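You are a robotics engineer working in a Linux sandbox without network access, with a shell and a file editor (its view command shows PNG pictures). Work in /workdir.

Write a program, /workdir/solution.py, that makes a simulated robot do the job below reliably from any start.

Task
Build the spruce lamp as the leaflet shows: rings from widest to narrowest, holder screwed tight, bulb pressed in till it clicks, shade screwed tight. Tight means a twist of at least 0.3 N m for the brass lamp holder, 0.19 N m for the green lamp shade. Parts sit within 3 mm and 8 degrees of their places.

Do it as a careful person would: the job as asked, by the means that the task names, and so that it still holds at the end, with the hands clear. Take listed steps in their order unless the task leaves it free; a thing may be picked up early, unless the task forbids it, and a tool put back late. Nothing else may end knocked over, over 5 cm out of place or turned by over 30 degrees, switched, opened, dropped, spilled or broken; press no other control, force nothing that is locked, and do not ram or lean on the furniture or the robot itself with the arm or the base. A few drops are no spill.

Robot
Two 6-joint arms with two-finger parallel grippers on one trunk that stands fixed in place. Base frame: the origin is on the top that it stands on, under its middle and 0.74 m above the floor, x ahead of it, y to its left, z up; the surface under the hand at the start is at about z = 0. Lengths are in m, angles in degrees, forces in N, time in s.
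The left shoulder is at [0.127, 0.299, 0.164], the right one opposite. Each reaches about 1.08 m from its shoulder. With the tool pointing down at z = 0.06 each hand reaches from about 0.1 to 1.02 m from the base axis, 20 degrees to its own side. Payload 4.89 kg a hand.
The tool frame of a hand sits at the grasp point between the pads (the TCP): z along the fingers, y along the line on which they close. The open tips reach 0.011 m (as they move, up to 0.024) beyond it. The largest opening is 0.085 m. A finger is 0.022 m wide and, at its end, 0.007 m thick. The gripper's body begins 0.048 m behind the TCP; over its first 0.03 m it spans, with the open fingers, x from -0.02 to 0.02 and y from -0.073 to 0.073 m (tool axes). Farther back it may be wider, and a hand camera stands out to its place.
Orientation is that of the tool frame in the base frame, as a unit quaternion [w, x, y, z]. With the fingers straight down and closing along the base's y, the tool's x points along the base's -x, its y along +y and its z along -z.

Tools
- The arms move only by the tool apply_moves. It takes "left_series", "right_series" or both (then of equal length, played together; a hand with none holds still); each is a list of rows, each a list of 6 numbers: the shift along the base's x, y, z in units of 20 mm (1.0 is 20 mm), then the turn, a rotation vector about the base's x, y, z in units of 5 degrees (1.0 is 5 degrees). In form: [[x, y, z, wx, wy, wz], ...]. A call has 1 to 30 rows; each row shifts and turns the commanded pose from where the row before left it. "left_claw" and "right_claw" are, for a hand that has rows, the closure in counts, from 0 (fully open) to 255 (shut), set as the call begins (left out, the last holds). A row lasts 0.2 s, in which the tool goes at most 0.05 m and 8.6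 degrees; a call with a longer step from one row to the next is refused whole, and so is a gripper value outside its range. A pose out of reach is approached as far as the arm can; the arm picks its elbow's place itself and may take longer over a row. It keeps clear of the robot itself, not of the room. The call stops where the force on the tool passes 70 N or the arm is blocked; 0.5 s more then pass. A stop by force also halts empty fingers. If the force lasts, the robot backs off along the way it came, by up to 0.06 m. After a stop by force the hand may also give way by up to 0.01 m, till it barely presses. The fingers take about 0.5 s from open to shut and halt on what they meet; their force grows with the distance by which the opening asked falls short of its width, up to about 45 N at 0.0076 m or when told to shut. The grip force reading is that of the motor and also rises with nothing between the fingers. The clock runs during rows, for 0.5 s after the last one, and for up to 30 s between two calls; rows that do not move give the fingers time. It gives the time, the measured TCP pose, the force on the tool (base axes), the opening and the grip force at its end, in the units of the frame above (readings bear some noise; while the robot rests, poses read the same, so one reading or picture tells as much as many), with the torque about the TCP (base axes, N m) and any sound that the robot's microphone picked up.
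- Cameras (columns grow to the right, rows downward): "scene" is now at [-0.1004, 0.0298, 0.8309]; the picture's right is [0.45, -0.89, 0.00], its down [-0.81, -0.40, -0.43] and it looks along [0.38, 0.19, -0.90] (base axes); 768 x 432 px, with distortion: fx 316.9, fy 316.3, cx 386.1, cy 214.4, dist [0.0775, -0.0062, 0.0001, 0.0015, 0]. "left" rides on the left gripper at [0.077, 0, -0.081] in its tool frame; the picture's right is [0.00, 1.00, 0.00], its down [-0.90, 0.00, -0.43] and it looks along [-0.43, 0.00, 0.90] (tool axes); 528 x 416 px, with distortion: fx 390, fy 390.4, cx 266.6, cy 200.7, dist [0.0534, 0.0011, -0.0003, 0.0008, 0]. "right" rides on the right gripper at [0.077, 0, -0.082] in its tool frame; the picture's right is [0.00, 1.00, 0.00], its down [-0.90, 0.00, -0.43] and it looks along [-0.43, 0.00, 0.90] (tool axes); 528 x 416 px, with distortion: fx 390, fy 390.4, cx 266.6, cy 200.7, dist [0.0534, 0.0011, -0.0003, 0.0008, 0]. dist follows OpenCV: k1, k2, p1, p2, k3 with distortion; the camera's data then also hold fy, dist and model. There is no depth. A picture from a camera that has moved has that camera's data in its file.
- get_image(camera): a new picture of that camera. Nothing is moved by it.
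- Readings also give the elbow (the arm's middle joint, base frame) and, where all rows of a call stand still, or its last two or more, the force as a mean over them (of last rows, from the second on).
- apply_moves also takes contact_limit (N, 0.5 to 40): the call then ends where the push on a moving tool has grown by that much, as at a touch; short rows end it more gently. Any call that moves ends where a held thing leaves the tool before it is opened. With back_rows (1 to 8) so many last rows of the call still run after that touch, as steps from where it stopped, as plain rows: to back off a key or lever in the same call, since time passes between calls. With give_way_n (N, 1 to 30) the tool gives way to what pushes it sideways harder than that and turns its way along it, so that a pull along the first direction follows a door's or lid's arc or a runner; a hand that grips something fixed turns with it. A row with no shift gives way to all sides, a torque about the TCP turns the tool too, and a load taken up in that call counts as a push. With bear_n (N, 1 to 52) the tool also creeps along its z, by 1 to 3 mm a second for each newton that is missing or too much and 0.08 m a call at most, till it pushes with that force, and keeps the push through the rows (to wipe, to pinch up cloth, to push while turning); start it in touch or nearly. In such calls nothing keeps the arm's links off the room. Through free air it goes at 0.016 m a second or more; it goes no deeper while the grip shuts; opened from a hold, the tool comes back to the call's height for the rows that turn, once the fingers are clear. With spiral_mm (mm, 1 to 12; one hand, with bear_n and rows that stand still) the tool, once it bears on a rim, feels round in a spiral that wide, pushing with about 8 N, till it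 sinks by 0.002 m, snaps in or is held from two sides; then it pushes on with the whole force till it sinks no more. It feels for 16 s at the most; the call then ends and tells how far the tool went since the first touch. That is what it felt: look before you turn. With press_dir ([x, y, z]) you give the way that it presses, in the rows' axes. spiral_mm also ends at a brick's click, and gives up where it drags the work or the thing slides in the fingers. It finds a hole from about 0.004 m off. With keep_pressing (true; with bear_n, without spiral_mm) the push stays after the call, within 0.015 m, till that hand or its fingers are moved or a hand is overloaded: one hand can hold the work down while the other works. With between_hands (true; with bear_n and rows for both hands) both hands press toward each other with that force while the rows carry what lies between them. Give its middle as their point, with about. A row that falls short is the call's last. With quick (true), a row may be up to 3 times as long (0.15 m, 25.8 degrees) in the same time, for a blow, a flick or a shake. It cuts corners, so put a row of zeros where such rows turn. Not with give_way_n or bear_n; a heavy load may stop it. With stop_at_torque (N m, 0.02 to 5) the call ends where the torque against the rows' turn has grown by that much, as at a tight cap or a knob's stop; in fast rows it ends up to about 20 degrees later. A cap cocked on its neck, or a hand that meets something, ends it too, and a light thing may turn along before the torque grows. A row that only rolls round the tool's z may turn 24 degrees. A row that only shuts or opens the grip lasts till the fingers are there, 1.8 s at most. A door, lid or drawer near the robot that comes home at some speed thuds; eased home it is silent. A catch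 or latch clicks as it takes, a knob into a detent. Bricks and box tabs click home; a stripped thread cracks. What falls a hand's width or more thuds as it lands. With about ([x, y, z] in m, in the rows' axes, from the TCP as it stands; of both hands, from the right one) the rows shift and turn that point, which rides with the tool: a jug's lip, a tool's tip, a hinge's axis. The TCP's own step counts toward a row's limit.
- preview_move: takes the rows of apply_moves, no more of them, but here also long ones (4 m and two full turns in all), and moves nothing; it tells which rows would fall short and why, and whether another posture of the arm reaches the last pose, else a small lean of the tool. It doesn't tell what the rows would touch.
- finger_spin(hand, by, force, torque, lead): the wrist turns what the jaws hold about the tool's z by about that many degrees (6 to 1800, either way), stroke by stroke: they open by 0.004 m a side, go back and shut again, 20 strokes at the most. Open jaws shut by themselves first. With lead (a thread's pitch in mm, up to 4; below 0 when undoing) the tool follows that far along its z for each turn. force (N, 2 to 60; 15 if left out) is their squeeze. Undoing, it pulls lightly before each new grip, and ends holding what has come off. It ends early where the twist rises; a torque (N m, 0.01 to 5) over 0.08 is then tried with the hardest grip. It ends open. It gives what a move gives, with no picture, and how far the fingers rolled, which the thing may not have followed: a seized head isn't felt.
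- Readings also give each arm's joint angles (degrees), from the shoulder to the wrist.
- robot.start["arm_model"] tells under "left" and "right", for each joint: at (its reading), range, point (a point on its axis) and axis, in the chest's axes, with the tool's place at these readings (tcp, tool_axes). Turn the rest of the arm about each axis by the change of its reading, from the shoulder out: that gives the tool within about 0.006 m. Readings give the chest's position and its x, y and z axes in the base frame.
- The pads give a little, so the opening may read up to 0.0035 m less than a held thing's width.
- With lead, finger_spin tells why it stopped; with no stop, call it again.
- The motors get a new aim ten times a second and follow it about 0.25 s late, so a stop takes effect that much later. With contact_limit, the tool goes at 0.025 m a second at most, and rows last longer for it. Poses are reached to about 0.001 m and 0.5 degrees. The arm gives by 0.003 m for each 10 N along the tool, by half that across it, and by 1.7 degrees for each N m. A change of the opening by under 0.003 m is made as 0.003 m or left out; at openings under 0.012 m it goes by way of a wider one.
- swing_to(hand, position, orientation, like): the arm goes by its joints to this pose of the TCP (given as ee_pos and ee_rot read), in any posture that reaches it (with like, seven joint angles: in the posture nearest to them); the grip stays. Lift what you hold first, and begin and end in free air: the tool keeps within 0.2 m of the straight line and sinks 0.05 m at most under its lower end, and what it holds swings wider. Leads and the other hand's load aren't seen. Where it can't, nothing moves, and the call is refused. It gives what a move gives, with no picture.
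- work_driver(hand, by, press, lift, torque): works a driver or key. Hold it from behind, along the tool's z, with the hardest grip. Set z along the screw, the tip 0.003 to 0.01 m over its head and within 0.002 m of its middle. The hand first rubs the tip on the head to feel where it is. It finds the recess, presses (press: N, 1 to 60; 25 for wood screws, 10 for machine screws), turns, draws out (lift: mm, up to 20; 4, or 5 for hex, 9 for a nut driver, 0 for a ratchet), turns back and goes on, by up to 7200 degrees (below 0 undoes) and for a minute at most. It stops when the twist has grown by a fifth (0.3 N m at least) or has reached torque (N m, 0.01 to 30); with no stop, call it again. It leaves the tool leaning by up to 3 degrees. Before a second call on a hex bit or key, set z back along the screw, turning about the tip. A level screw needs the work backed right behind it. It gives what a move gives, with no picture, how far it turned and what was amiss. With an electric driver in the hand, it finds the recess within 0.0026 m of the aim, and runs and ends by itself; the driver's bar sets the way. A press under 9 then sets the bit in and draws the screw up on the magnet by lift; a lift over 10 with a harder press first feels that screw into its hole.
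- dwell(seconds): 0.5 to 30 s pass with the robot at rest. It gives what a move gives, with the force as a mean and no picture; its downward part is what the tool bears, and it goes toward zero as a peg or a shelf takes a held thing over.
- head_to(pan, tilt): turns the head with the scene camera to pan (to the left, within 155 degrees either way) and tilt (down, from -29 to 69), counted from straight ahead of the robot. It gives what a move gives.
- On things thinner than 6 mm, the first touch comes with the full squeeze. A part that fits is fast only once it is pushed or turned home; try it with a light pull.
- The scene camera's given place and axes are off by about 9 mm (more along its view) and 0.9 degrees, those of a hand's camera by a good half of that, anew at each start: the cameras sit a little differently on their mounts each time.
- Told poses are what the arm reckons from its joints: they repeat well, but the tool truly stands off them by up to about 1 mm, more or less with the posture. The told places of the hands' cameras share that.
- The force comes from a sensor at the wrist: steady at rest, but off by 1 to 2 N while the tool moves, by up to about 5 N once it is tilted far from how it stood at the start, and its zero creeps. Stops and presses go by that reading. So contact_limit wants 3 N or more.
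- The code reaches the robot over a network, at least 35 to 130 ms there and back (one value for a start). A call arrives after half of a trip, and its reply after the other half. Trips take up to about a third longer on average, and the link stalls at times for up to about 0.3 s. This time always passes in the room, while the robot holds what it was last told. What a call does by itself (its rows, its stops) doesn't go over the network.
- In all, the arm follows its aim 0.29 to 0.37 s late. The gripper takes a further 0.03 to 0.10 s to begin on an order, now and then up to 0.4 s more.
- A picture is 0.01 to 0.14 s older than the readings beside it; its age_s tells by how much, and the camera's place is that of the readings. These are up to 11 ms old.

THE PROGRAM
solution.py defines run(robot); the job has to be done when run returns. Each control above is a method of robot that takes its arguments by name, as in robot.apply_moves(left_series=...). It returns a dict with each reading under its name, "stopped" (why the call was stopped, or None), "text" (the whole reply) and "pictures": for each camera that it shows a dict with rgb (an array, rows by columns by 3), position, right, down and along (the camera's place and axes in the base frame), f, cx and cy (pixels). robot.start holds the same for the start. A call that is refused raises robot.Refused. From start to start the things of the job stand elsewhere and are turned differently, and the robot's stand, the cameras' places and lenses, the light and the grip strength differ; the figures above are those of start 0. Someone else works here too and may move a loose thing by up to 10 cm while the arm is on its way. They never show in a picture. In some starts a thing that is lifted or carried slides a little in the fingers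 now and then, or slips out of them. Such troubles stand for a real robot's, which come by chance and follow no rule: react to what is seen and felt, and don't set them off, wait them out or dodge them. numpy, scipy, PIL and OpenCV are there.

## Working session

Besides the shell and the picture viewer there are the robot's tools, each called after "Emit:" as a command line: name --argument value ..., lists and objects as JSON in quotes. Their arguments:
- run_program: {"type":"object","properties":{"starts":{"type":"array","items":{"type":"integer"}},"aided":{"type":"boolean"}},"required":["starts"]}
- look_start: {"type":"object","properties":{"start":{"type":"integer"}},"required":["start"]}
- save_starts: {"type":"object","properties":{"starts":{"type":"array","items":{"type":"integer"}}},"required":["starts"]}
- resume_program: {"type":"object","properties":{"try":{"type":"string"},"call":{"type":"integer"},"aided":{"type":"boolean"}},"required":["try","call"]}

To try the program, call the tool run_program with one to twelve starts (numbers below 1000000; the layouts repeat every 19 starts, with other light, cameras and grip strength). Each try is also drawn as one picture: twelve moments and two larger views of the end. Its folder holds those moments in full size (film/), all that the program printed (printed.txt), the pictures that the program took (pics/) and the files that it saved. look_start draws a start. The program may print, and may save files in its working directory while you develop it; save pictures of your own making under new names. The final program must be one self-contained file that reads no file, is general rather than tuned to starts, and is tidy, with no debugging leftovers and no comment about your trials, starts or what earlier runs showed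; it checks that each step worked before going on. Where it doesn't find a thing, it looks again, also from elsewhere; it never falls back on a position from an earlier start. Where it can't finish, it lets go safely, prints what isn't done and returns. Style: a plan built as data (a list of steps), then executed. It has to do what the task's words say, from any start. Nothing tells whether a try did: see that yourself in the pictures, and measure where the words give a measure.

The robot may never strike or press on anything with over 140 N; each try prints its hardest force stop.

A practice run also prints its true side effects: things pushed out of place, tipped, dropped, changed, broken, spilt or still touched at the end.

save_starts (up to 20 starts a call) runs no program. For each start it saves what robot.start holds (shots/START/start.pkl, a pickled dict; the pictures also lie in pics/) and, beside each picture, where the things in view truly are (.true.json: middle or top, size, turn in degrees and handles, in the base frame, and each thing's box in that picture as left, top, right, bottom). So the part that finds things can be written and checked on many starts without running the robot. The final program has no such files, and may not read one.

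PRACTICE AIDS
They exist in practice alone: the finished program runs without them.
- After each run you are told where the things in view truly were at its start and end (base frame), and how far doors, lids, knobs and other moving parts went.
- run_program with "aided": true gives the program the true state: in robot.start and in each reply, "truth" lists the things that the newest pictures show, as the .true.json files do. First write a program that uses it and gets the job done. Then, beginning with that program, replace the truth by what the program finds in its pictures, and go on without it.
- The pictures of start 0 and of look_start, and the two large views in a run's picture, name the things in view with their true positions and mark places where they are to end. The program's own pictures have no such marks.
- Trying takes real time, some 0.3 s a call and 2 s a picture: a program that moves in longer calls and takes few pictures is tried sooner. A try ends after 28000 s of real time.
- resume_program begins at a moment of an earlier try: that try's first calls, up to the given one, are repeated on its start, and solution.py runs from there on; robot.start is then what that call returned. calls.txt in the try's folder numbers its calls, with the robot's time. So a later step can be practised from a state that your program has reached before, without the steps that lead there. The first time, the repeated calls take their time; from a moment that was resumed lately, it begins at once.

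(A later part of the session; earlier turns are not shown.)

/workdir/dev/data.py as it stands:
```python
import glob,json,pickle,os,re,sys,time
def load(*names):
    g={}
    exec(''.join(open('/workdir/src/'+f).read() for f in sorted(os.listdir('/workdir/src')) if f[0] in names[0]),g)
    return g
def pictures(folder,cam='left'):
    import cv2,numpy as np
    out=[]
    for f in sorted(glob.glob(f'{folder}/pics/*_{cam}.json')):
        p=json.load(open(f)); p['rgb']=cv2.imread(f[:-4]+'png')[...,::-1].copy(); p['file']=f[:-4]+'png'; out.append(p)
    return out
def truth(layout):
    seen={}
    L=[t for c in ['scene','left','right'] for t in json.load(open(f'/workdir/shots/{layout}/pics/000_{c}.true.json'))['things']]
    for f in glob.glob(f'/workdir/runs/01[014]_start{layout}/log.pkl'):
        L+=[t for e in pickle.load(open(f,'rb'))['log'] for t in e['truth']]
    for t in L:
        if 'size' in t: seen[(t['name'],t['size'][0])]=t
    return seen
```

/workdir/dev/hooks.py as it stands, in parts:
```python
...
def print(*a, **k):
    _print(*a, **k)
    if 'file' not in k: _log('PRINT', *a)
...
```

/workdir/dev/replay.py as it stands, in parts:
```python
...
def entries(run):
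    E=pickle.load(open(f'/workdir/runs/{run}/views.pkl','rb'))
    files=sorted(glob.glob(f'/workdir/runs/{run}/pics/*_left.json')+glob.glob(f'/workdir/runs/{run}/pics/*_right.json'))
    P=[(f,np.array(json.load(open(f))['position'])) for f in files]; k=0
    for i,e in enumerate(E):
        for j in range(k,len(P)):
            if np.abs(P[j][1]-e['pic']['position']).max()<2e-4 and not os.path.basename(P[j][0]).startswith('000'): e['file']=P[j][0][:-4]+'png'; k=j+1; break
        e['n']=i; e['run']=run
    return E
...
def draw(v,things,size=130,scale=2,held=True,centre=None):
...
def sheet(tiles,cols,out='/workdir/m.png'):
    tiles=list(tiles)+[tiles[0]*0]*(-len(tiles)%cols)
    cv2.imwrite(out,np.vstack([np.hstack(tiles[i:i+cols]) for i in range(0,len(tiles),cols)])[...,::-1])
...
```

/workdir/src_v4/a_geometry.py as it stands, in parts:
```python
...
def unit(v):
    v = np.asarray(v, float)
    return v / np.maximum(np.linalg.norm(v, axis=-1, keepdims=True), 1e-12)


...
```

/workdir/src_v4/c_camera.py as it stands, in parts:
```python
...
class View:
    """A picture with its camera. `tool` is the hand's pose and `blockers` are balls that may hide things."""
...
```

Emit:
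run_program --starts '[300,301,302,303,304,305,306,307,308,309,310,311]'

```text
start 300: the program ran to its end; ended at 468 s after 305 calls; force stops 0; side effects: none; picture: runs/032_start300/film.png
truly, at the start (base frame, m): porcelain scale ring middle [0.605, 0.241, 0.017], turned -151.0 degrees; porcelain scale ring middle [0.066, 0.109, 0.02], turned -51.0 degrees; porcelain scale ring middle [0.178, 0.234, 0.02], turned 54.0 degrees; porcelain scale ring middle [0.326, 0.381, 0.015], turned -148.0 degrees; porcelain scale ring middle [0.246, 0.284, 0.02], turned 11.0 degrees; porcelain scale ring middle [0.526, 0.175, 0.014], turned 63.0 degrees; brass lamp holder middle [0.407, 0.169, 0.026], turned 108.0 degrees; yellow push-in bulb middle [0.296, 0.062, 0.021], turned 76.0 degrees; green lamp shade middle [0.294, -0.057, 0.031], turned 91.0 degrees; lamp leaflet middle [0.502, -0.048, 0.133], turned -140.0 degrees; lamp foot middle [0.307, 0.218, 0.078], turned -141.0 degrees; lamp work board middle [0.326, 0.194, 0.01], turned -141.0 degrees
truly, at the end (base frame, m): porcelain scale ring middle [0.306, 0.217, 0.042], turned -152.0 degrees; porcelain scale ring middle [0.307, 0.217, 0.058], turned -1.0 degrees; porcelain scale ring middle [0.307, 0.218, 0.074], turned 56.0 degrees; porcelain scale ring middle [0.306, 0.218, 0.09], turned -144.0 degrees; porcelain scale ring middle [0.307, 0.217, 0.106], turned -6.0 degrees; brass lamp holder middle [0.307, 0.218, 0.144], turned 80.0 degrees; yellow push-in bulb middle [0.307, 0.218, 0.17], turned -30.0 degrees; green lamp shade middle [0.307, 0.218, 0.173], turned -42.0 degrees; lamp foot middle [0.307, 0.218, 0.078], turned -142.0 degrees
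The lamp is built.

start 301: the program ran to its end; ended at 454 s after 302 calls; force stops 0; side effects: none; picture: runs/032_start301/film.png
truly, at the start (base frame, m): porcelain scale ring middle [0.547, 0.41, 0.019], turned 126.0 degrees; porcelain scale ring middle [0.018, 0.148, 0.015], turned -144.0 degrees; porcelain scale ring middle [0.518, 0.227, 0.02], turned 34.0 degrees; porcelain scale ring middle [0.16, 0.247, 0.02], turned 39.0 degrees; porcelain scale ring middle [0.08, 0.193, 0.016], turned -108.0 degrees; porcelain scale ring middle [0.441, 0.431, 0.02], turned -103.0 degrees; brass lamp holder middle [0.261, -0.034, 0.02], turned 113.0 degrees; yellow push-in bulb middle [0.282, 0.141, 0.021], turned 76.0 degrees; green lamp shade middle [0.386, 0.134, 0.042], turned -12.0 degrees; lamp leaflet middle [0.567, 0.051, 0.133], turned -141.0 degrees; lamp work board middle [0.313, 0.215, 0.01], turned -138.0 degrees; lamp foot middle [0.294, 0.237, 0.078], turned -138.0 degrees
truly, at the end (base frame, m): porcelain scale ring middle [0.293, 0.237, 0.042], turned 98.0 degrees; porcelain scale ring middle [0.294, 0.237, 0.058], turned -87.0 degrees; porcelain scale ring middle [0.294, 0.238, 0.074], turned 26.0 degrees; porcelain scale ring middle [0.294, 0.238, 0.09], turned 45.0 degrees; porcelain scale ring middle [0.294, 0.238, 0.106], turned -35.0 degrees; brass lamp holder middle [0.294, 0.237, 0.144], turned 143.0 degrees; yellow push-in bulb middle [0.294, 0.237, 0.17], turned -3.0 degrees; green lamp shade middle [0.294, 0.237, 0.174], turned 2.0 degrees; lamp leaflet middle [0.567, 0.051, 0.133], turned -141.0 degrees; lamp foot middle [0.294, 0.237, 0.078], turned -139.0 degrees
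The lamp is built.

start 302: the program ran to its end; ended at 479 s after 333 calls; force stops 0; side effects: none; picture: runs/032_start302/film.png
truly, at the start (base frame, m): porcelain scale ring middle [0.584, 0.231, 0.016], turned 151.0 degrees; porcelain scale ring middle [0.117, 0.133, 0.02], turned 44.0 degrees; porcelain scale ring middle [0.361, 0.393, 0.02], turned -69.0 degrees; porcelain scale ring middle [0.562, 0.322, 0.02], turned -43.0 degrees; porcelain scale ring middle [0.538, 0.47, 0.02], turned 95.0 degrees; brass lamp holder middle [0.29, -0.01, 0.02], turned 8.0 degrees; yellow push-in bulb middle [0.357, 0.09, 0.021], turned 175.0 degrees; green lamp shade middle [0.249, 0.1, 0.042], turned -164.0 degrees; lamp foot middle [0.331, 0.251, 0.078], turned -141.0 degrees; lamp leaflet middle [0.548, 0.002, 0.133], turned -140.0 degrees; lamp work board middle [0.35, 0.228, 0.01], turned -141.0 degrees
truly, at the end (base frame, m): porcelain scale ring middle [0.331, 0.252, 0.042], turned 169.0 degrees; porcelain scale ring middle [0.331, 0.252, 0.058], turned 88.0 degrees; porcelain scale ring middle [0.331, 0.252, 0.074], turned -92.0 degrees; porcelain scale ring middle [0.331, 0.252, 0.09], turned -56.0 degrees; porcelain scale ring middle [0.331, 0.252, 0.106], turned 50.0 degrees; brass lamp holder middle [0.331, 0.251, 0.144], turned 30.0 degrees; yellow push-in bulb middle [0.331, 0.251, 0.17], turned 17.0 degrees; green lamp shade middle [0.331, 0.251, 0.174], turned -125.0 degrees; lamp foot middle [0.331, 0.251, 0.078], turned -141.0 degrees; lamp leaflet middle [0.548, 0.002, 0.133], turned -140.0 degrees; lamp work board middle [0.35, 0.228, 0.01], turned -141.0 degrees
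put ring 5 on the post: ring 5 slipped out of the fingers
The lamp is built.

start 303: the program ran to its end; ended at 489 s after 338 calls; force stops 0; side effects: none; picture: runs/032_start303/film.png
truly, at the start (base frame, m): porcelain scale ring middle [0.542, 0.221, 0.017], turned -5.0 degrees; porcelain scale ring middle [0.054, 0.156, 0.018], turned -64.0 degrees; porcelain scale ring middle [0.626, 0.369, 0.02], turned -117.0 degrees; porcelain scale ring middle [0.38, 0.389, 0.02], turned 80.0 degrees; porcelain scale ring middle [0.396, 0.303, 0.02], turned 72.0 degrees; porcelain scale ring middle [0.508, 0.327, 0.02], turned 9.0 degrees; brass lamp holder middle [0.452, 0.161, 0.026], turned -112.0 degrees; yellow push-in bulb middle [0.333, 0.1, 0.021], turned 116.0 degrees; green lamp shade middle [0.364, 0.013, 0.034], turned 43.0 degrees; lamp leaflet middle [0.553, 0.014, 0.133], turned -139.0 degrees; lamp foot middle [0.326, 0.257, 0.078], turned -138.0 degrees; lamp work board middle [0.346, 0.234, 0.01], turned -138.0 degrees
truly, at the end (base frame, m): porcelain scale ring middle [0.325, 0.257, 0.042], turned 2.0 degrees; porcelain scale ring middle [0.326, 0.257, 0.058], turned -1.0 degrees; porcelain scale ring middle [0.326, 0.256, 0.074], turned -140.0 degrees; porcelain scale ring middle [0.325, 0.256, 0.09], turned 49.0 degrees; porcelain scale ring middle [0.326, 0.257, 0.106], turned 44.0 degrees; brass lamp holder middle [0.325, 0.257, 0.144], turned -117.0 degrees; yellow push-in bulb middle [0.325, 0.257, 0.17], turned -90.0 degrees; green lamp shade middle [0.325, 0.257, 0.174], turned 125.0 degrees; lamp leaflet middle [0.553, 0.014, 0.133], turned -139.0 degrees; lamp foot middle [0.325, 0.257, 0.078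], turned -139.0 degrees; lamp work board middle [0.345, 0.234, 0.01], turned -138.0 degrees
put the bulb in the holder: the fingers closed to 0.0000 m, which is not the width of the bulb
The lamp is built.

start 304: the program ran to its end; ended at 528 s after 340 calls; force stops 0; side effects: none; picture: runs/032_start304/film.png
truly, at the start (base frame, m): porcelain scale ring middle [0.453, 0.3, 0.02], turned 127.0 degrees; porcelain scale ring middle [0.095, 0.091, 0.02], turned -176.0 degrees; porcelain scale ring middle [0.118, 0.233, 0.02], turned -115.0 degrees; porcelain scale ring middle [0.43, 0.41, 0.02], turned 55.0 degrees; brass lamp holder middle [0.317, 0.116, 0.026], turned -179.0 degrees; yellow push-in bulb middle [0.276, 0.054, 0.021], turned -166.0 degrees; green lamp shade middle [0.237, 0.002, 0.042], turned 38.0 degrees; lamp leaflet middle [0.503, 0.064, 0.133], turned -133.0 degrees; lamp work board middle [0.298, 0.241, 0.01], turned -134.0 degrees; lamp foot middle [0.276, 0.262, 0.078], turned -134.0 degrees; water jug middle [0.781, 0.914, 0.173], turned -114.0 degrees
truly, at the end (base frame, m): porcelain scale ring middle [0.277, 0.262, 0.042], turned 121.0 degrees; porcelain scale ring middle [0.277, 0.261, 0.058], turned -126.0 degrees; porcelain scale ring middle [0.277, 0.262, 0.074], turned -157.0 degrees; porcelain scale ring middle [0.277, 0.262, 0.09], turned -136.0 degrees; porcelain scale ring middle [0.277, 0.262, 0.106], turned -91.0 degrees; brass lamp holder middle [0.277, 0.262, 0.144], turned -171.0 degrees; yellow push-in bulb middle [0.277, 0.262, 0.17], turned -16.0 degrees; green lamp shade middle [0.277, 0.262, 0.174], turned 87.0 degrees; lamp leaflet middle [0.503, 0.064, 0.133], turned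 -133.0 degrees
put ring 3 on the post: ring 3 slipped out of the fingers
The lamp is built.

start 305: the program ran to its end; ended at 491 s after 333 calls; force stops 0; side effects: none; picture: runs/032_start305/film.png
truly, at the start (base frame, m): porcelain scale ring middle [0.593, 0.455, 0.02], turned -68.0 degrees; porcelain scale ring middle [0.498, 0.343, 0.02], turned 37.0 degrees; porcelain scale ring middle [0.247, 0.333, 0.02], turned -95.0 degrees; porcelain scale ring middle [0.462, 0.434, 0.02], turned 48.0 degrees; porcelain scale ring middle [0.299, 0.216, 0.02], turned -135.0 degrees; brass lamp holder middle [0.547, 0.241, 0.014], turned 8.0 degrees; yellow push-in bulb middle [0.44, 0.214, 0.021], turned -162.0 degrees; green lamp shade middle [0.35, 0.076, 0.042], turned 111.0 degrees; lamp foot middle [0.342, 0.29, 0.078], turned -134.0 degrees; lamp work board middle [0.364, 0.269, 0.01], turned -134.0 degrees; lamp leaflet middle [0.57, 0.065, 0.133], turned -134.0 degrees
truly, at the end (base frame, m): porcelain scale ring middle [0.342, 0.29, 0.042], turned -87.0 degrees; porcelain scale ring middle [0.342, 0.29, 0.058], turned 7.0 degrees; porcelain scale ring middle [0.342, 0.29, 0.074], turned 30.0 degrees; porcelain scale ring middle [0.342, 0.29, 0.09], turned -114.0 degrees; porcelain scale ring middle [0.342, 0.29, 0.106], turned 18.0 degrees; brass lamp holder middle [0.342, 0.29, 0.144], turned 20.0 degrees; yellow push-in bulb middle [0.342, 0.29, 0.17], turned 17.0 degrees; green lamp shade middle [0.342, 0.29, 0.174], turned 141.0 degrees; lamp leaflet middle [0.57, 0.065, 0.133], turned -134.0 degrees; lamp foot middle [0.342, 0.29, 0.078], turned -135.0 degrees; lamp work board middle [0.364, 0.269, 0.01],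 turned -135.0 degrees
put ring 1 on the post: the fingers closed to 0.0000 m, which is not the width of ring 1
The lamp is built.

start 306: the program ran to its end; ended at 523 s after 331 calls; force stops 0; side effects: none; picture: runs/032_start306/film.png
truly, at the start (base frame, m): porcelain scale ring middle [0.341, 0.405, 0.02], turned -16.0 degrees; porcelain scale ring middle [0.049, 0.127, 0.02], turned -33.0 degrees; porcelain scale ring middle [0.543, 0.302, 0.015], turned -33.0 degrees; porcelain scale ring middle [0.437, 0.317, 0.02], turned 53.0 degrees; porcelain scale ring middle [0.072, 0.209, 0.02], turned -133.0 degrees; porcelain scale ring middle [0.444, 0.465, 0.02], turned 85.0 degrees; brass lamp holder middle [0.386, 0.152, 0.02], turned 179.0 degrees; yellow push-in bulb middle [0.122, 0.059, 0.021], turned 163.0 degrees; green lamp shade middle [0.287, 0.153, 0.042], turned -143.0 degrees; lamp leaflet middle [0.467, 0.034, 0.133], turned -137.0 degrees; lamp work board middle [0.269, 0.246, 0.01], turned -137.0 degrees; lamp foot middle [0.248, 0.267, 0.078], turned -137.0 degrees
truly, at the end (base frame, m): porcelain scale ring middle [0.248, 0.268, 0.042], turned -68.0 degrees; porcelain scale ring middle [0.248, 0.268, 0.058], turned 48.0 degrees; porcelain scale ring middle [0.249, 0.268, 0.074], turned -13.0 degrees; porcelain scale ring middle [0.248, 0.268, 0.09], turned 17.0 degrees; porcelain scale ring middle [0.249, 0.268, 0.106], turned -69.0 degrees; brass lamp holder middle [0.248, 0.268, 0.144], turned -171.0 degrees; yellow push-in bulb middle [0.248, 0.268, 0.17], turned 12.0 degrees; green lamp shade middle [0.248, 0.268, 0.174], turned -114.0 degrees; lamp leaflet middle [0.467, 0.034, 0.133],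 turned -137.0 degrees
put ring 4 on the post: the fingers closed to 0.0000 m, which is not the width of ring 4
The lamp is built.

start 307: the program ran to its end; ended at 484 s after 340 calls; force stops 0; side effects: none; picture: runs/032_start307/film.png
truly, at the start (base frame, m): porcelain scale ring middle [0.439, 0.3, 0.02], turned -160.0 degrees; porcelain scale ring middle [0.349, 0.407, 0.02], turned 25.0 degrees; porcelain scale ring middle [0.54, 0.309, 0.02], turned -37.0 degrees; porcelain scale ring middle [0.516, 0.426, 0.02], turned 25.0 degrees; brass lamp holder middle [0.444, 0.172, 0.021], turned -172.0 degrees; yellow push-in bulb middle [0.381, 0.237, 0.021], turned -162.0 degrees; green lamp shade middle [0.34, 0.121, 0.042], turned -125.0 degrees; lamp leaflet middle [0.452, -0.019, 0.133], turned -136.0 degrees; lamp work board middle [0.304, 0.238, 0.01], turned -135.0 degrees; lamp foot middle [0.283, 0.259, 0.078], turned -135.0 degrees
truly, at the end (base frame, m): porcelain scale ring middle [0.281, 0.259, 0.042], turned -176.0 degrees; porcelain scale ring middle [0.282, 0.259, 0.058], turned 64.0 degrees; porcelain scale ring middle [0.282, 0.259, 0.074], turned -9.0 degrees; porcelain scale ring middle [0.282, 0.259, 0.09], turned -45.0 degrees; porcelain scale ring middle [0.282, 0.259, 0.106], turned 20.0 degrees; brass lamp holder middle [0.282, 0.259, 0.144], turned 173.0 degrees; yellow push-in bulb middle [0.282, 0.259, 0.17], turned 15.0 degrees; green lamp shade middle [0.282, 0.259, 0.173], turned -102.0 degrees; lamp foot middle [0.282, 0.259, 0.078], turned -135.0 degrees
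put ring 2 on the post: the fingers closed to 0.0000 m, which is not the width of ring 2
The lamp is built.

start 308: the program ran to its end; ended at 510 s after 344 calls; force stops 0; side effects: none; picture: runs/032_start308/film.png
truly, at the start (base frame, m): porcelain scale ring middle [0.564, 0.332, 0.02], turned 90.0 degrees; porcelain scale ring middle [0.155, 0.125, 0.02], turned -121.0 degrees; porcelain scale ring middle [0.423, 0.381, 0.02], turned -46.0 degrees; porcelain scale ring middle [0.253, 0.315, 0.02], turned 145.0 degrees; porcelain scale ring middle [0.062, 0.117, 0.02], turned -39.0 degrees; porcelain scale ring middle [0.481, 0.353, 0.02], turned -5.0 degrees; brass lamp holder middle [0.419, 0.16, 0.026], turned -52.0 degrees; yellow push-in bulb middle [0.362, 0.012, 0.009], turned 115.0 degrees; green lamp shade middle [0.182, -0.043, 0.042], turned 115.0 degrees; lamp leaflet middle [0.518, 0.019, 0.133], turned -133.0 degrees; lamp work board middle [0.314, 0.206, 0.01], turned -133.0 degrees; lamp foot middle [0.292, 0.226, 0.078], turned -133.0 degrees
truly, at the end (base frame, m): porcelain scale ring middle [0.292, 0.226, 0.042], turned 79.0 degrees; porcelain scale ring middle [0.292, 0.226, 0.058], turned -90.0 degrees; porcelain scale ring middle [0.292, 0.226, 0.074], turned -81.0 degrees; porcelain scale ring middle [0.292, 0.226, 0.09], turned 129.0 degrees; porcelain scale ring middle [0.292, 0.225, 0.106], turned 1.0 degrees; brass lamp holder middle [0.292, 0.226, 0.144], turned -63.0 degrees; yellow push-in bulb middle [0.292, 0.226, 0.17], turned -105.0 degrees; green lamp shade middle [0.292, 0.226, 0.174], turned 174.0 degrees; lamp leaflet middle [0.518, 0.019, 0.133], turned -133.0 degrees; lamp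 foot middle [0.292, 0.226, 0.078], turned -133.0 degrees
The lamp is built.

start 309: the program ran to its end; ended at 555 s after 438 calls; force stops 0; side effects: none; picture: runs/032_start309/film.png
truly, at the start (base frame, m): porcelain scale ring middle [0.372, 0.379, 0.02], turned 138.0 degrees; porcelain scale ring middle [0.024, 0.145, 0.02], turned -99.0 degrees; porcelain scale ring middle [0.529, 0.459, 0.02], turned -158.0 degrees; porcelain scale ring middle [0.185, 0.376, 0.016], turned -68.0 degrees; porcelain scale ring middle [0.296, 0.494, 0.02], turned 146.0 degrees; porcelain scale ring middle [0.214, 0.426, 0.013], turned 45.0 degrees; brass lamp holder middle [0.43, 0.265, 0.026], turned -3.0 degrees; yellow push-in bulb middle [0.289, 0.1, 0.021], turned -135.0 degrees; green lamp shade middle [0.142, 0.059, 0.042], turned -47.0 degrees; lamp leaflet middle [0.573, 0.184, 0.133], turned -128.0 degrees; lamp work board middle [0.297, 0.29, 0.01], turned -129.0 degrees; lamp foot middle [0.274, 0.309, 0.078], turned -129.0 degrees
truly, at the end (base frame, m): porcelain scale ring middle [0.274, 0.309, 0.042], turned 105.0 degrees; porcelain scale ring middle [0.273, 0.309, 0.058], turned -49.0 degrees; porcelain scale ring middle [0.273, 0.309, 0.074], turned 168.0 degrees; porcelain scale ring middle [0.273, 0.309, 0.09], turned -158.0 degrees; porcelain scale ring middle [0.273, 0.309, 0.106], turned 101.0 degrees; brass lamp holder middle [0.273, 0.309, 0.144], turned -12.0 degrees; yellow push-in bulb middle [0.273, 0.309, 0.17], turned -1.0 degrees; green lamp shade middle [0.273, 0.309, 0.174], turned 20.0 degrees; lamp leaflet middle [0.573, 0.184, 0.133], turned -128.0 degrees
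The lamp is built.

start 310: the program ran to its end; ended at 516 s after 338 calls; force stops 0; side effects: none; picture: runs/032_start310/film.png
truly, at the start (base frame, m): porcelain scale ring middle [0.491, 0.28, 0.02], turned 73.0 degrees; porcelain scale ring middle [0.028, 0.102, 0.02], turned -161.0 degrees; porcelain scale ring middle [0.441, 0.479, 0.02], turned -129.0 degrees; porcelain scale ring middle [0.545, 0.346, 0.02], turned 30.0 degrees; porcelain scale ring middle [0.398, 0.32, 0.02], turned 32.0 degrees; porcelain scale ring middle [0.392, 0.408, 0.02], turned 84.0 degrees; brass lamp holder middle [0.373, 0.136, 0.023], turned -66.0 degrees; yellow push-in bulb middle [0.205, 0.093, 0.021], turned 74.0 degrees; green lamp shade middle [0.31, 0.092, 0.042], turned -123.0 degrees; lamp leaflet middle [0.475, 0.023, 0.133], turned -132.0 degrees; lamp foot middle [0.268, 0.271, 0.078], turned -133.0 degrees; lamp work board middle [0.29, 0.25, 0.01], turned -133.0 degrees
truly, at the end (base frame, m): porcelain scale ring middle [0.267, 0.27, 0.042], turned 73.0 degrees; porcelain scale ring middle [0.268, 0.27, 0.058], turned -78.0 degrees; porcelain scale ring middle [0.268, 0.27, 0.074], turned -169.0 degrees; porcelain scale ring middle [0.268, 0.27, 0.09], turned 16.0 degrees; porcelain scale ring middle [0.267, 0.27, 0.106], turned 21.0 degrees; brass lamp holder middle [0.268, 0.27, 0.144], turned -50.0 degrees; yellow push-in bulb middle [0.268, 0.27, 0.17], turned -15.0 degrees; green lamp shade middle [0.268, 0.27, 0.173], turned -93.0 degrees; lamp leaflet middle [0.475, 0.023, 0.133], turned -132.0 degrees
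put ring 2 on the post: ring 2 slipped out of the fingers
The lamp is built.

start 311: the program ran to its end; ended at 447 s after 297 calls; force stops 0; side effects: none; picture: runs/032_start311/film.png
truly, at the start (base frame, m): porcelain scale ring middle [0.586, 0.386, 0.016], turned -13.0 degrees; porcelain scale ring middle [0.014, 0.159, 0.018], turned -95.0 degrees; porcelain scale ring middle [0.486, 0.48, 0.019], turned 60.0 degrees; porcelain scale ring middle [0.51, 0.279, 0.02], turned -159.0 degrees; porcelain scale ring middle [0.206, 0.131, 0.02], turned 89.0 degrees; porcelain scale ring middle [0.436, 0.376, 0.02], turned -30.0 degrees; brass lamp holder middle [0.373, 0.215, 0.026], turned -9.0 degrees; yellow push-in bulb middle [0.267, 0.037, 0.021], turned 104.0 degrees; green lamp shade middle [0.342, 0.04, 0.034], turned -32.0 degrees; lamp leaflet middle [0.494, 0.013, 0.133], turned -138.0 degrees; lamp foot middle [0.277, 0.258, 0.078], turned -137.0 degrees; lamp work board middle [0.298, 0.236, 0.01], turned -137.0 degrees
truly, at the end (base frame, m): porcelain scale ring middle [0.277, 0.257, 0.042], turned -37.0 degrees; porcelain scale ring middle [0.277, 0.257, 0.058], turned -31.0 degrees; porcelain scale ring middle [0.277, 0.257, 0.074], turned 14.0 degrees; porcelain scale ring middle [0.276, 0.258, 0.09], turned -163.0 degrees; porcelain scale ring middle [0.277, 0.258, 0.106], turned 121.0 degrees; brass lamp holder middle [0.277, 0.258, 0.144], turned -27.0 degrees; yellow push-in bulb middle [0.277, 0.258, 0.17], turned 14.0 degrees; green lamp shade middle [0.277, 0.258, 0.174], turned 126.0 degrees; lamp leaflet middle [0.494, 0.013, 0.133], turned -138.0 degrees
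The lamp is built.
```

```bash
cd /workdir; cp solution.py final_032.py; ls runs/032_start300 runs/032_start300/film; ls runs/032_start300/pics | tail -4; tail -3 runs/032_start300/calls.txt; python -c "
from PIL import Image; import glob
for f in sorted(glob.glob('runs/032_start300/film/*.png'))[-3:]: print(f, Image.open(f).size)"
```

```text
runs/032_start300:
calls.txt
film
film.png
pics
printed.txt
solution.py

runs/032_start300/film:
00_0s.png
01_24s.png
02_45s.png
03_72s.png
04_94s.png
05_123s.png
06_161s.png
07_204s.png
08_258s.png
09_325s.png
10_384s.png
11_468s.png
310_left.json
310_left.png
340_left.json
340_left.png
303 464.6 s get_image
304 464.8 s preview_move
305 468.0 s apply_moves
runs/032_start300/film/09_325s.png (640, 400)
runs/032_start300/film/10_384s.png (640, 400)
runs/032_start300/film/11_468s.png (640, 400)
```

View /workdir/runs/032_start309/film.png

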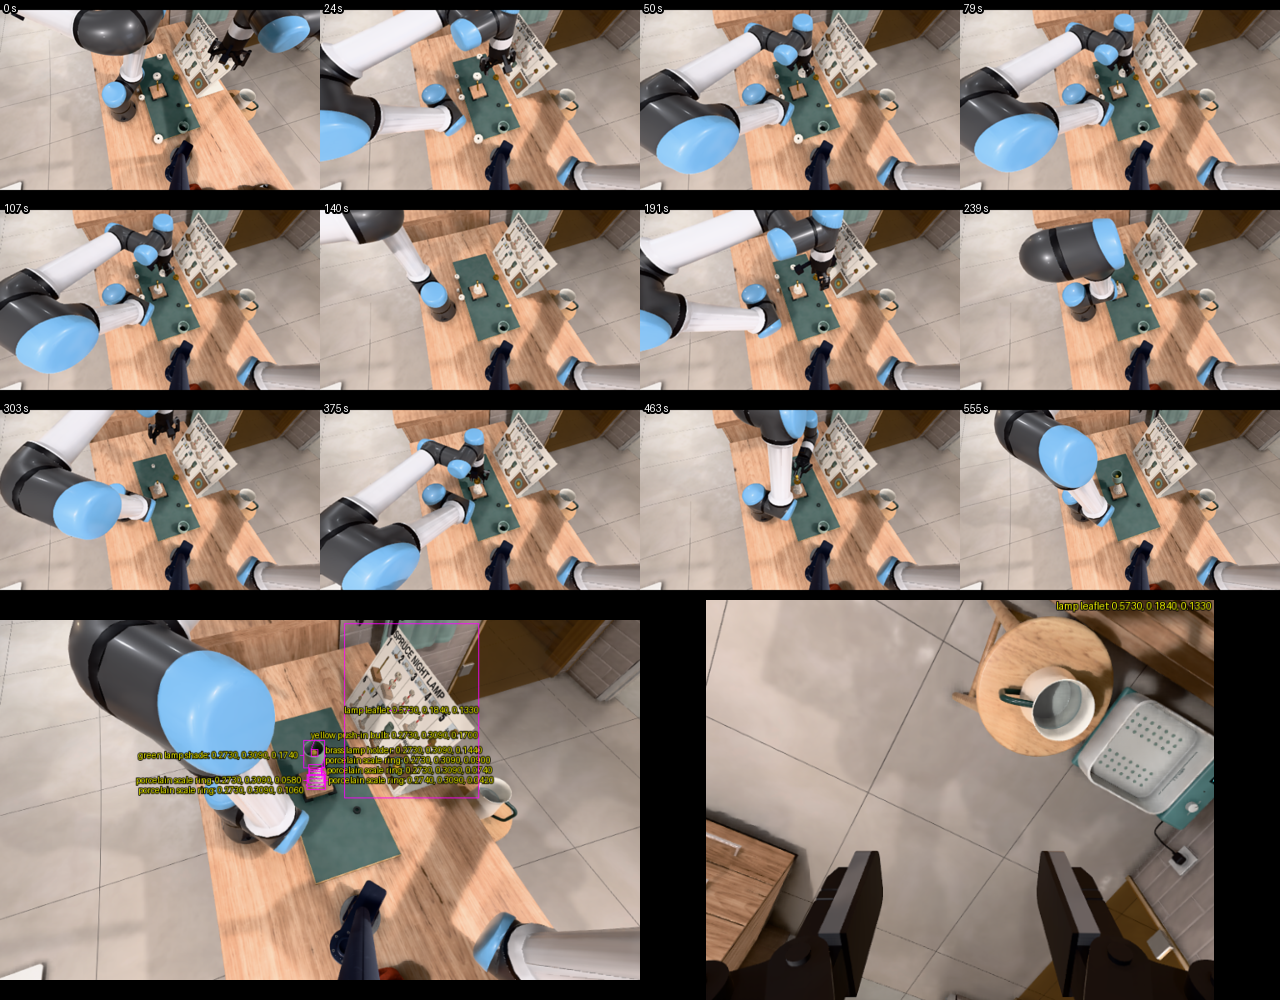

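```bash
cd /workdir/dev && cat > endcheck.py <<'EOF'
from replay import *
import sys
T=[]
for d in sorted(glob.glob(f'/workdir/runs/{sys.argv[1]}_*')):
    P=[json.load(open(f))|{'file':f[:-4]+'png'} for f in sorted(glob.glob(d+'/pics/*_left.json'))]
    def V(p): return View(dict(p,rgb=cv2.imread(p['file'])[...,::-1].copy()))
    tops=[p for p in P if abs(p['position'][2]-0.355)<0.012 and p['along'][2]<-0.88]; last=tops[-1]
    post=np.array(last['position'][:2])+0.077*unit(last['along'][:2])
    st=[p for p in P if abs(p['position'][2]-0.295)<0.01 and abs(np.linalg.norm(p['position'][:2]-post)-0.137)<0.012 and p['along'][2]<-0.88 and unit(post-p['position'][:2])@unit(p['along'][:2])>0.99][-1]
    for p,z,s in ((st,0.09,150),(last,0.195,170)):
        im=draw(V(p),[],size=s,scale=200/s,centre=np.r_[post,z]); cv2.putText(im,d[-3:],(3,14),0,0.5,(255,255,0),1); T.append(im)
sheet(T,6)
EOF
python endcheck.py 032 2>&1 | head
```

```text
(no output)
```

View /workdir/m.png

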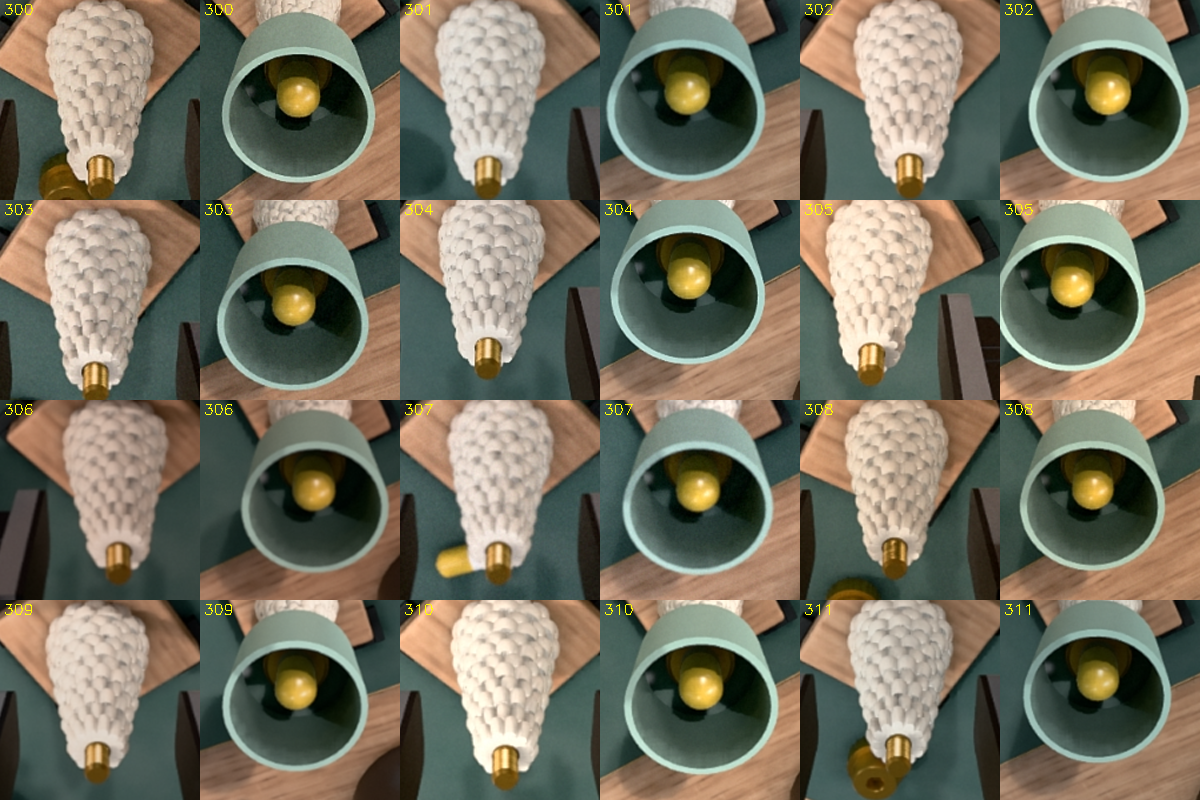

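Emit:
run_program --starts '[312,313,314,315,316,317,318]'

```text
start 312: the program ran to its end; ended at 465 s after 303 calls; force stops 0; side effects: none; picture: runs/033_start312/film.png
truly, at the start (base frame, m): porcelain scale ring middle [0.503, 0.497, 0.02], turned 116.0 degrees; porcelain scale ring middle [0.095, 0.093, 0.017], turned -125.0 degrees; porcelain scale ring middle [0.537, 0.279, 0.02], turned 157.0 degrees; porcelain scale ring middle [0.42, 0.339, 0.02], turned 117.0 degrees; porcelain scale ring middle [0.62, 0.325, 0.013], turned 37.0 degrees; brass lamp holder middle [0.438, 0.148, 0.014], turned -146.0 degrees; yellow push-in bulb middle [0.427, 0.26, 0.021], turned 71.0 degrees; green lamp shade middle [0.234, 0.118, 0.042], turned 141.0 degrees; lamp foot middle [0.325, 0.301, 0.078], turned -140.0 degrees; lamp work board middle [0.345, 0.278, 0.01], turned -140.0 degrees; lamp leaflet middle [0.533, 0.057, 0.133], turned -140.0 degrees
truly, at the end (base frame, m): porcelain scale ring middle [0.325, 0.301, 0.042], turned 89.0 degrees; porcelain scale ring middle [0.326, 0.301, 0.058], turned 58.0 degrees; porcelain scale ring middle [0.326, 0.301, 0.074], turned -47.0 degrees; porcelain scale ring middle [0.326, 0.302, 0.09], turned 160.0 degrees; porcelain scale ring middle [0.326, 0.302, 0.106], turned 96.0 degrees; brass lamp holder middle [0.325, 0.301, 0.144], turned -122.0 degrees; yellow push-in bulb middle [0.325, 0.301, 0.17], turned -16.0 degrees; green lamp shade middle [0.325, 0.301, 0.174], turned -170.0 degrees; lamp leaflet middle [0.533, 0.057, 0.133], turned -140.0 degrees; lamp foot middle [0.325, 0.301, 0.078], turned -140.0 degrees; lamp work board middle [0.345, 0.278, 0.01], turned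 -140.0 degrees
The lamp is built.

start 313: the program ran to its end; ended at 521 s after 347 calls; force stops 0; side effects: none; picture: runs/033_start313/film.png
truly, at the start (base frame, m): porcelain scale ring middle [0.547, 0.443, 0.018], turned 159.0 degrees; porcelain scale ring middle [0.032, 0.142, 0.017], turned 108.0 degrees; porcelain scale ring middle [0.395, 0.406, 0.02], turned -166.0 degrees; porcelain scale ring middle [0.236, 0.371, 0.016], turned -145.0 degrees; porcelain scale ring middle [0.078, 0.066, 0.02], turned -161.0 degrees; porcelain scale ring middle [0.455, 0.461, 0.02], turned 102.0 degrees; brass lamp holder middle [0.435, 0.278, 0.026], turned -89.0 degrees; yellow push-in bulb middle [0.163, 0.004, 0.021], turned 158.0 degrees; green lamp shade middle [0.207, 0.091, 0.042], turned -42.0 degrees; lamp leaflet middle [0.574, 0.121, 0.133], turned -133.0 degrees; lamp work board middle [0.308, 0.244, 0.01], turned -132.0 degrees; lamp foot middle [0.286, 0.264, 0.078], turned -132.0 degrees
truly, at the end (base frame, m): porcelain scale ring middle [0.286, 0.264, 0.042], turned 119.0 degrees; porcelain scale ring middle [0.286, 0.264, 0.058], turned 165.0 degrees; porcelain scale ring middle [0.287, 0.264, 0.074], turned 168.0 degrees; porcelain scale ring middle [0.286, 0.264, 0.09], turned -136.0 degrees; porcelain scale ring middle [0.286, 0.264, 0.106], turned -177.0 degrees; brass lamp holder middle [0.286, 0.263, 0.144], turned -107.0 degrees; yellow push-in bulb middle [0.286, 0.263, 0.17], turned 15.0 degrees; green lamp shade middle [0.286, 0.263, 0.174], turned -4.0 degrees; lamp leaflet middle [0.574, 0.121, 0.133], turned -133.0 degrees; lamp foot middle [0.286, 0.263, 0.078], turned -132.0 degrees
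put the bulb in the holder: the bulb catches 0.006 m short of its place
The lamp is built.

start 314: the program ran to its end; ended at 536 s after 345 calls; force stops 0; side effects: none; picture: runs/033_start314/film.png
truly, at the start (base frame, m): porcelain scale ring middle [0.198, 0.21, 0.02], turned 146.0 degrees; porcelain scale ring middle [0.594, 0.373, 0.02], turned 29.0 degrees; porcelain scale ring middle [0.612, 0.463, 0.015], turned -76.0 degrees; porcelain scale ring middle [0.167, 0.305, 0.016], turned 37.0 degrees; porcelain scale ring middle [0.55, 0.497, 0.02], turned 169.0 degrees; brass lamp holder middle [0.397, 0.145, 0.026], turned -10.0 degrees; yellow push-in bulb middle [0.387, 0.248, 0.021], turned 90.0 degrees; green lamp shade middle [0.268, 0.048, 0.042], turned -119.0 degrees; lamp leaflet middle [0.536, 0.066, 0.133], turned -140.0 degrees
truly, at the end (base frame, m): porcelain scale ring middle [0.341, 0.3, 0.042], turned 44.0 degrees; porcelain scale ring middle [0.341, 0.3, 0.058], turned 169.0 degrees; porcelain scale ring middle [0.341, 0.299, 0.074], turned 15.0 degrees; porcelain scale ring middle [0.341, 0.3, 0.09], turned -105.0 degrees; porcelain scale ring middle [0.341, 0.3, 0.106], turned -128.0 degrees; brass lamp holder middle [0.341, 0.3, 0.144], turned -12.0 degrees; yellow push-in bulb middle [0.341, 0.3, 0.17], turned -29.0 degrees; green lamp shade middle [0.341, 0.3, 0.174], turned -69.0 degrees; lamp leaflet middle [0.536, 0.066, 0.133], turned -140.0 degrees; lamp foot middle [0.341, 0.3, 0.078], turned -139.0 degrees; lamp work board middle [0.36, 0.277, 0.01], turned -139.0 degrees
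The lamp is built.

start 315: the program ran to its end; ended at 464 s after 309 calls; force stops 0; side effects: none; picture: runs/033_start315/film.png
truly, at the start (base frame, m): porcelain scale ring middle [0.516, 0.339, 0.018], turned 121.0 degrees; porcelain scale ring middle [0.051, 0.176, 0.02], turned 20.0 degrees; porcelain scale ring middle [0.375, 0.407, 0.02], turned 38.0 degrees; porcelain scale ring middle [0.251, 0.227, 0.02], turned -99.0 degrees; porcelain scale ring middle [0.143, 0.283, 0.02], turned -100.0 degrees; brass lamp holder middle [0.328, 0.078, 0.014], turned 38.0 degrees; yellow push-in bulb middle [0.415, 0.239, 0.021], turned 132.0 degrees; green lamp shade middle [0.349, 0.18, 0.042], turned 7.0 degrees; lamp leaflet middle [0.536, 0.112, 0.133], turned -128.0 degrees; lamp work board middle [0.314, 0.305, 0.01], turned -129.0 degrees; lamp foot middle [0.291, 0.324, 0.078], turned -129.0 degrees
truly, at the end (base frame, m): porcelain scale ring middle [0.291, 0.324, 0.042], turned 148.0 degrees; porcelain scale ring middle [0.292, 0.324, 0.058], turned 82.0 degrees; porcelain scale ring middle [0.291, 0.324, 0.074], turned 28.0 degrees; porcelain scale ring middle [0.292, 0.324, 0.09], turned -71.0 degrees; porcelain scale ring middle [0.291, 0.324, 0.106], turned -56.0 degrees; brass lamp holder middle [0.291, 0.324, 0.144], turned 68.0 degrees; yellow push-in bulb middle [0.291, 0.324, 0.17], turned 29.0 degrees; green lamp shade middle [0.291, 0.324, 0.174], turned 40.0 degrees; lamp leaflet middle [0.536, 0.112, 0.133], turned -128.0 degrees; lamp foot middle [0.291, 0.324, 0.078], turned -129.0 degrees
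The lamp is built.

start 316: the program ran to its end; ended at 507 s after 335 calls; force stops 0; side effects: none; picture: runs/033_start316/film.png
truly, at the start (base frame, m): porcelain scale ring middle [0.525, 0.446, 0.02], turned 108.0 degrees; porcelain scale ring middle [0.022, 0.107, 0.018], turned -142.0 degrees; porcelain scale ring middle [0.541, 0.284, 0.02], turned 126.0 degrees; porcelain scale ring middle [0.162, 0.27, 0.02], turned -106.0 degrees; porcelain scale ring middle [0.378, 0.331, 0.02], turned 169.0 degrees; porcelain scale ring middle [0.346, 0.465, 0.014], turned 86.0 degrees; brass lamp holder middle [0.462, 0.258, 0.026], turned 100.0 degrees; yellow push-in bulb middle [0.426, 0.125, 0.009], turned -125.0 degrees; green lamp shade middle [0.271, 0.071, 0.042], turned -13.0 degrees; lamp leaflet middle [0.518, 0.032, 0.133], turned -136.0 degrees; lamp foot middle [0.297, 0.263, 0.078], turned -136.0 degrees; lamp work board middle [0.318, 0.242, 0.01], turned -136.0 degrees
truly, at the end (base frame, m): porcelain scale ring middle [0.297, 0.263, 0.042], turned 83.0 degrees; porcelain scale ring middle [0.297, 0.263, 0.058], turned 28.0 degrees; porcelain scale ring middle [0.297, 0.263, 0.074], turned 119.0 degrees; porcelain scale ring middle [0.297, 0.264, 0.09], turned -86.0 degrees; porcelain scale ring middle [0.297, 0.264, 0.106], turned 136.0 degrees; brass lamp holder middle [0.297, 0.264, 0.144], turned 81.0 degrees; yellow push-in bulb middle [0.297, 0.264, 0.17], turned 15.0 degrees; green lamp shade middle [0.297, 0.264, 0.174], turned 29.0 degrees; lamp leaflet middle [0.518, 0.032, 0.133], turned -136.0 degrees; lamp foot middle [0.297, 0.264, 0.078], turned -137.0 degrees
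put ring 3 on the post: the left hand stopped on its way: stopped in row 17 (left hand): the force on the tool changed by as much as was asked
The lamp is built.

start 317: the program ran to its end; ended at 494 s after 313 calls; force stops 0; side effects: none; picture: runs/033_start317/film.png
truly, at the start (base frame, m): porcelain scale ring middle [0.384, 0.336, 0.02], turned -57.0 degrees; porcelain scale ring middle [0.198, 0.143, 0.02], turned -65.0 degrees; porcelain scale ring middle [0.276, 0.33, 0.017], turned 52.0 degrees; porcelain scale ring middle [0.543, 0.402, 0.02], turned -136.0 degrees; porcelain scale ring middle [0.295, 0.143, 0.02], turned -14.0 degrees; porcelain scale ring middle [0.529, 0.275, 0.02], turned 121.0 degrees; brass lamp holder middle [0.383, 0.099, 0.026], turned -107.0 degrees; yellow push-in bulb middle [0.429, 0.166, 0.021], turned 93.0 degrees; green lamp shade middle [0.241, 0.04, 0.042], turned -135.0 degrees; lamp leaflet middle [0.529, 0.008, 0.133], turned -146.0 degrees; lamp work board middle [0.351, 0.212, 0.01], turned -141.0 degrees; lamp foot middle [0.332, 0.235, 0.078], turned -141.0 degrees
truly, at the end (base frame, m): porcelain scale ring middle [0.332, 0.235, 0.042], turned -80.0 degrees; porcelain scale ring middle [0.332, 0.235, 0.058], turned -45.0 degrees; porcelain scale ring middle [0.332, 0.235, 0.074], turned 59.0 degrees; porcelain scale ring middle [0.332, 0.235, 0.09], turned -158.0 degrees; porcelain scale ring middle [0.332, 0.235, 0.106], turned -1.0 degrees; brass lamp holder middle [0.332, 0.235, 0.144], turned -103.0 degrees; yellow push-in bulb middle [0.332, 0.235, 0.17], turned -19.0 degrees; green lamp shade middle [0.332, 0.235, 0.174], turned -99.0 degrees; lamp leaflet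 middle [0.529, 0.008, 0.133], turned -146.0 degrees; lamp foot middle [0.332, 0.235, 0.078], turned -142.0 degrees; lamp work board middle [0.351, 0.212, 0.01], turned -141.0 degrees
The lamp is built.

start 318: the program ran to its end; ended at 499 s after 343 calls; force stops 0; side effects: none; picture: runs/033_start318/film.png
truly, at the start (base frame, m): porcelain scale ring middle [0.364, 0.44, 0.02], turned -105.0 degrees; porcelain scale ring middle [0.152, 0.235, 0.02], turned -34.0 degrees; porcelain scale ring middle [0.586, 0.483, 0.02], turned -132.0 degrees; porcelain scale ring middle [0.587, 0.324, 0.02], turned -136.0 degrees; porcelain scale ring middle [0.449, 0.397, 0.02], turned -86.0 degrees; porcelain scale ring middle [0.629, 0.408, 0.02], turned 55.0 degrees; brass lamp holder middle [0.534, 0.272, 0.026], turned 83.0 degrees; yellow push-in bulb middle [0.466, 0.176, 0.009], turned 149.0 degrees; green lamp shade middle [0.349, 0.152, 0.042], turned 11.0 degrees; lamp leaflet middle [0.501, 0.004, 0.133], turned -140.0 degrees
truly, at the end (base frame, m): porcelain scale ring middle [0.348, 0.306, 0.042], turned -135.0 degrees; porcelain scale ring middle [0.348, 0.306, 0.058], turned -5.0 degrees; porcelain scale ring middle [0.347, 0.306, 0.074], turned -149.0 degrees; porcelain scale ring middle [0.348, 0.307, 0.09], turned -131.0 degrees; porcelain scale ring middle [0.348, 0.307, 0.106], turned -105.0 degrees; brass lamp holder middle [0.348, 0.306, 0.144], turned 75.0 degrees; yellow push-in bulb middle [0.348, 0.306, 0.17], turned -44.0 degrees; green lamp shade middle [0.348, 0.306, 0.174], turned 48.0 degrees; lamp foot middle [0.348, 0.306, 0.078], turned -139.0 degrees; lamp work board middle [0.368, 0.283,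 0.01], turned -139.0 degrees; lamp leaflet middle [0.501, 0.004, 0.133], turned -140.0 degrees
The lamp is built.
```

```bash
cd /workdir; cmp solution.py final_032.py && cmp solution.py runs/033_start312/solution.py && echo same; cd dev && python endcheck.py 033 2>&1 | head
```

```text
same
```

View /workdir/m.png

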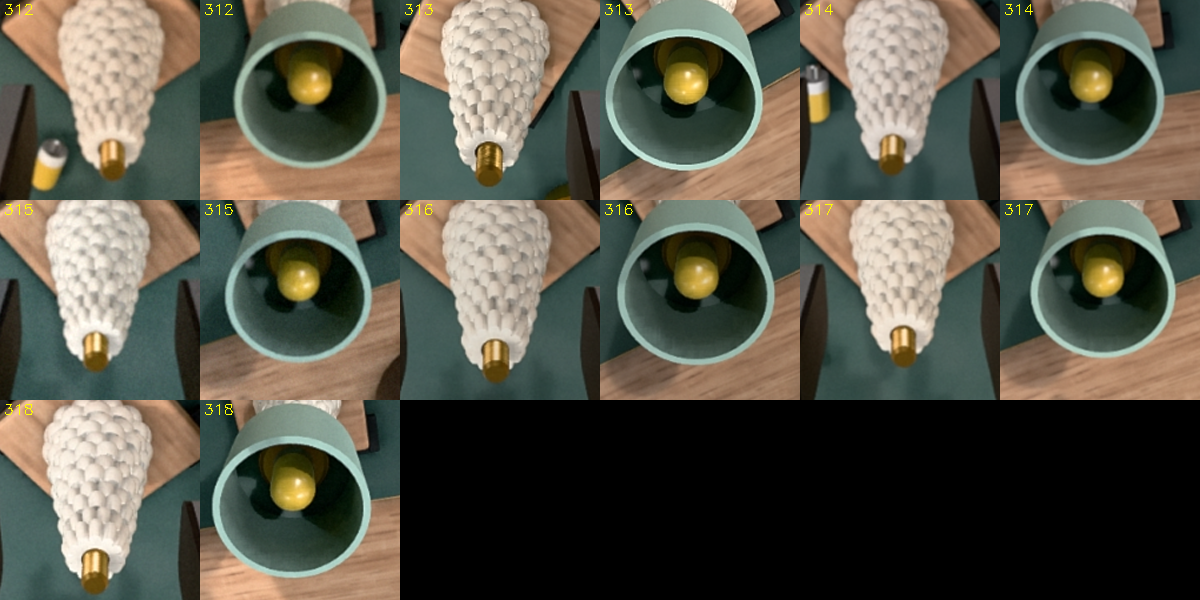

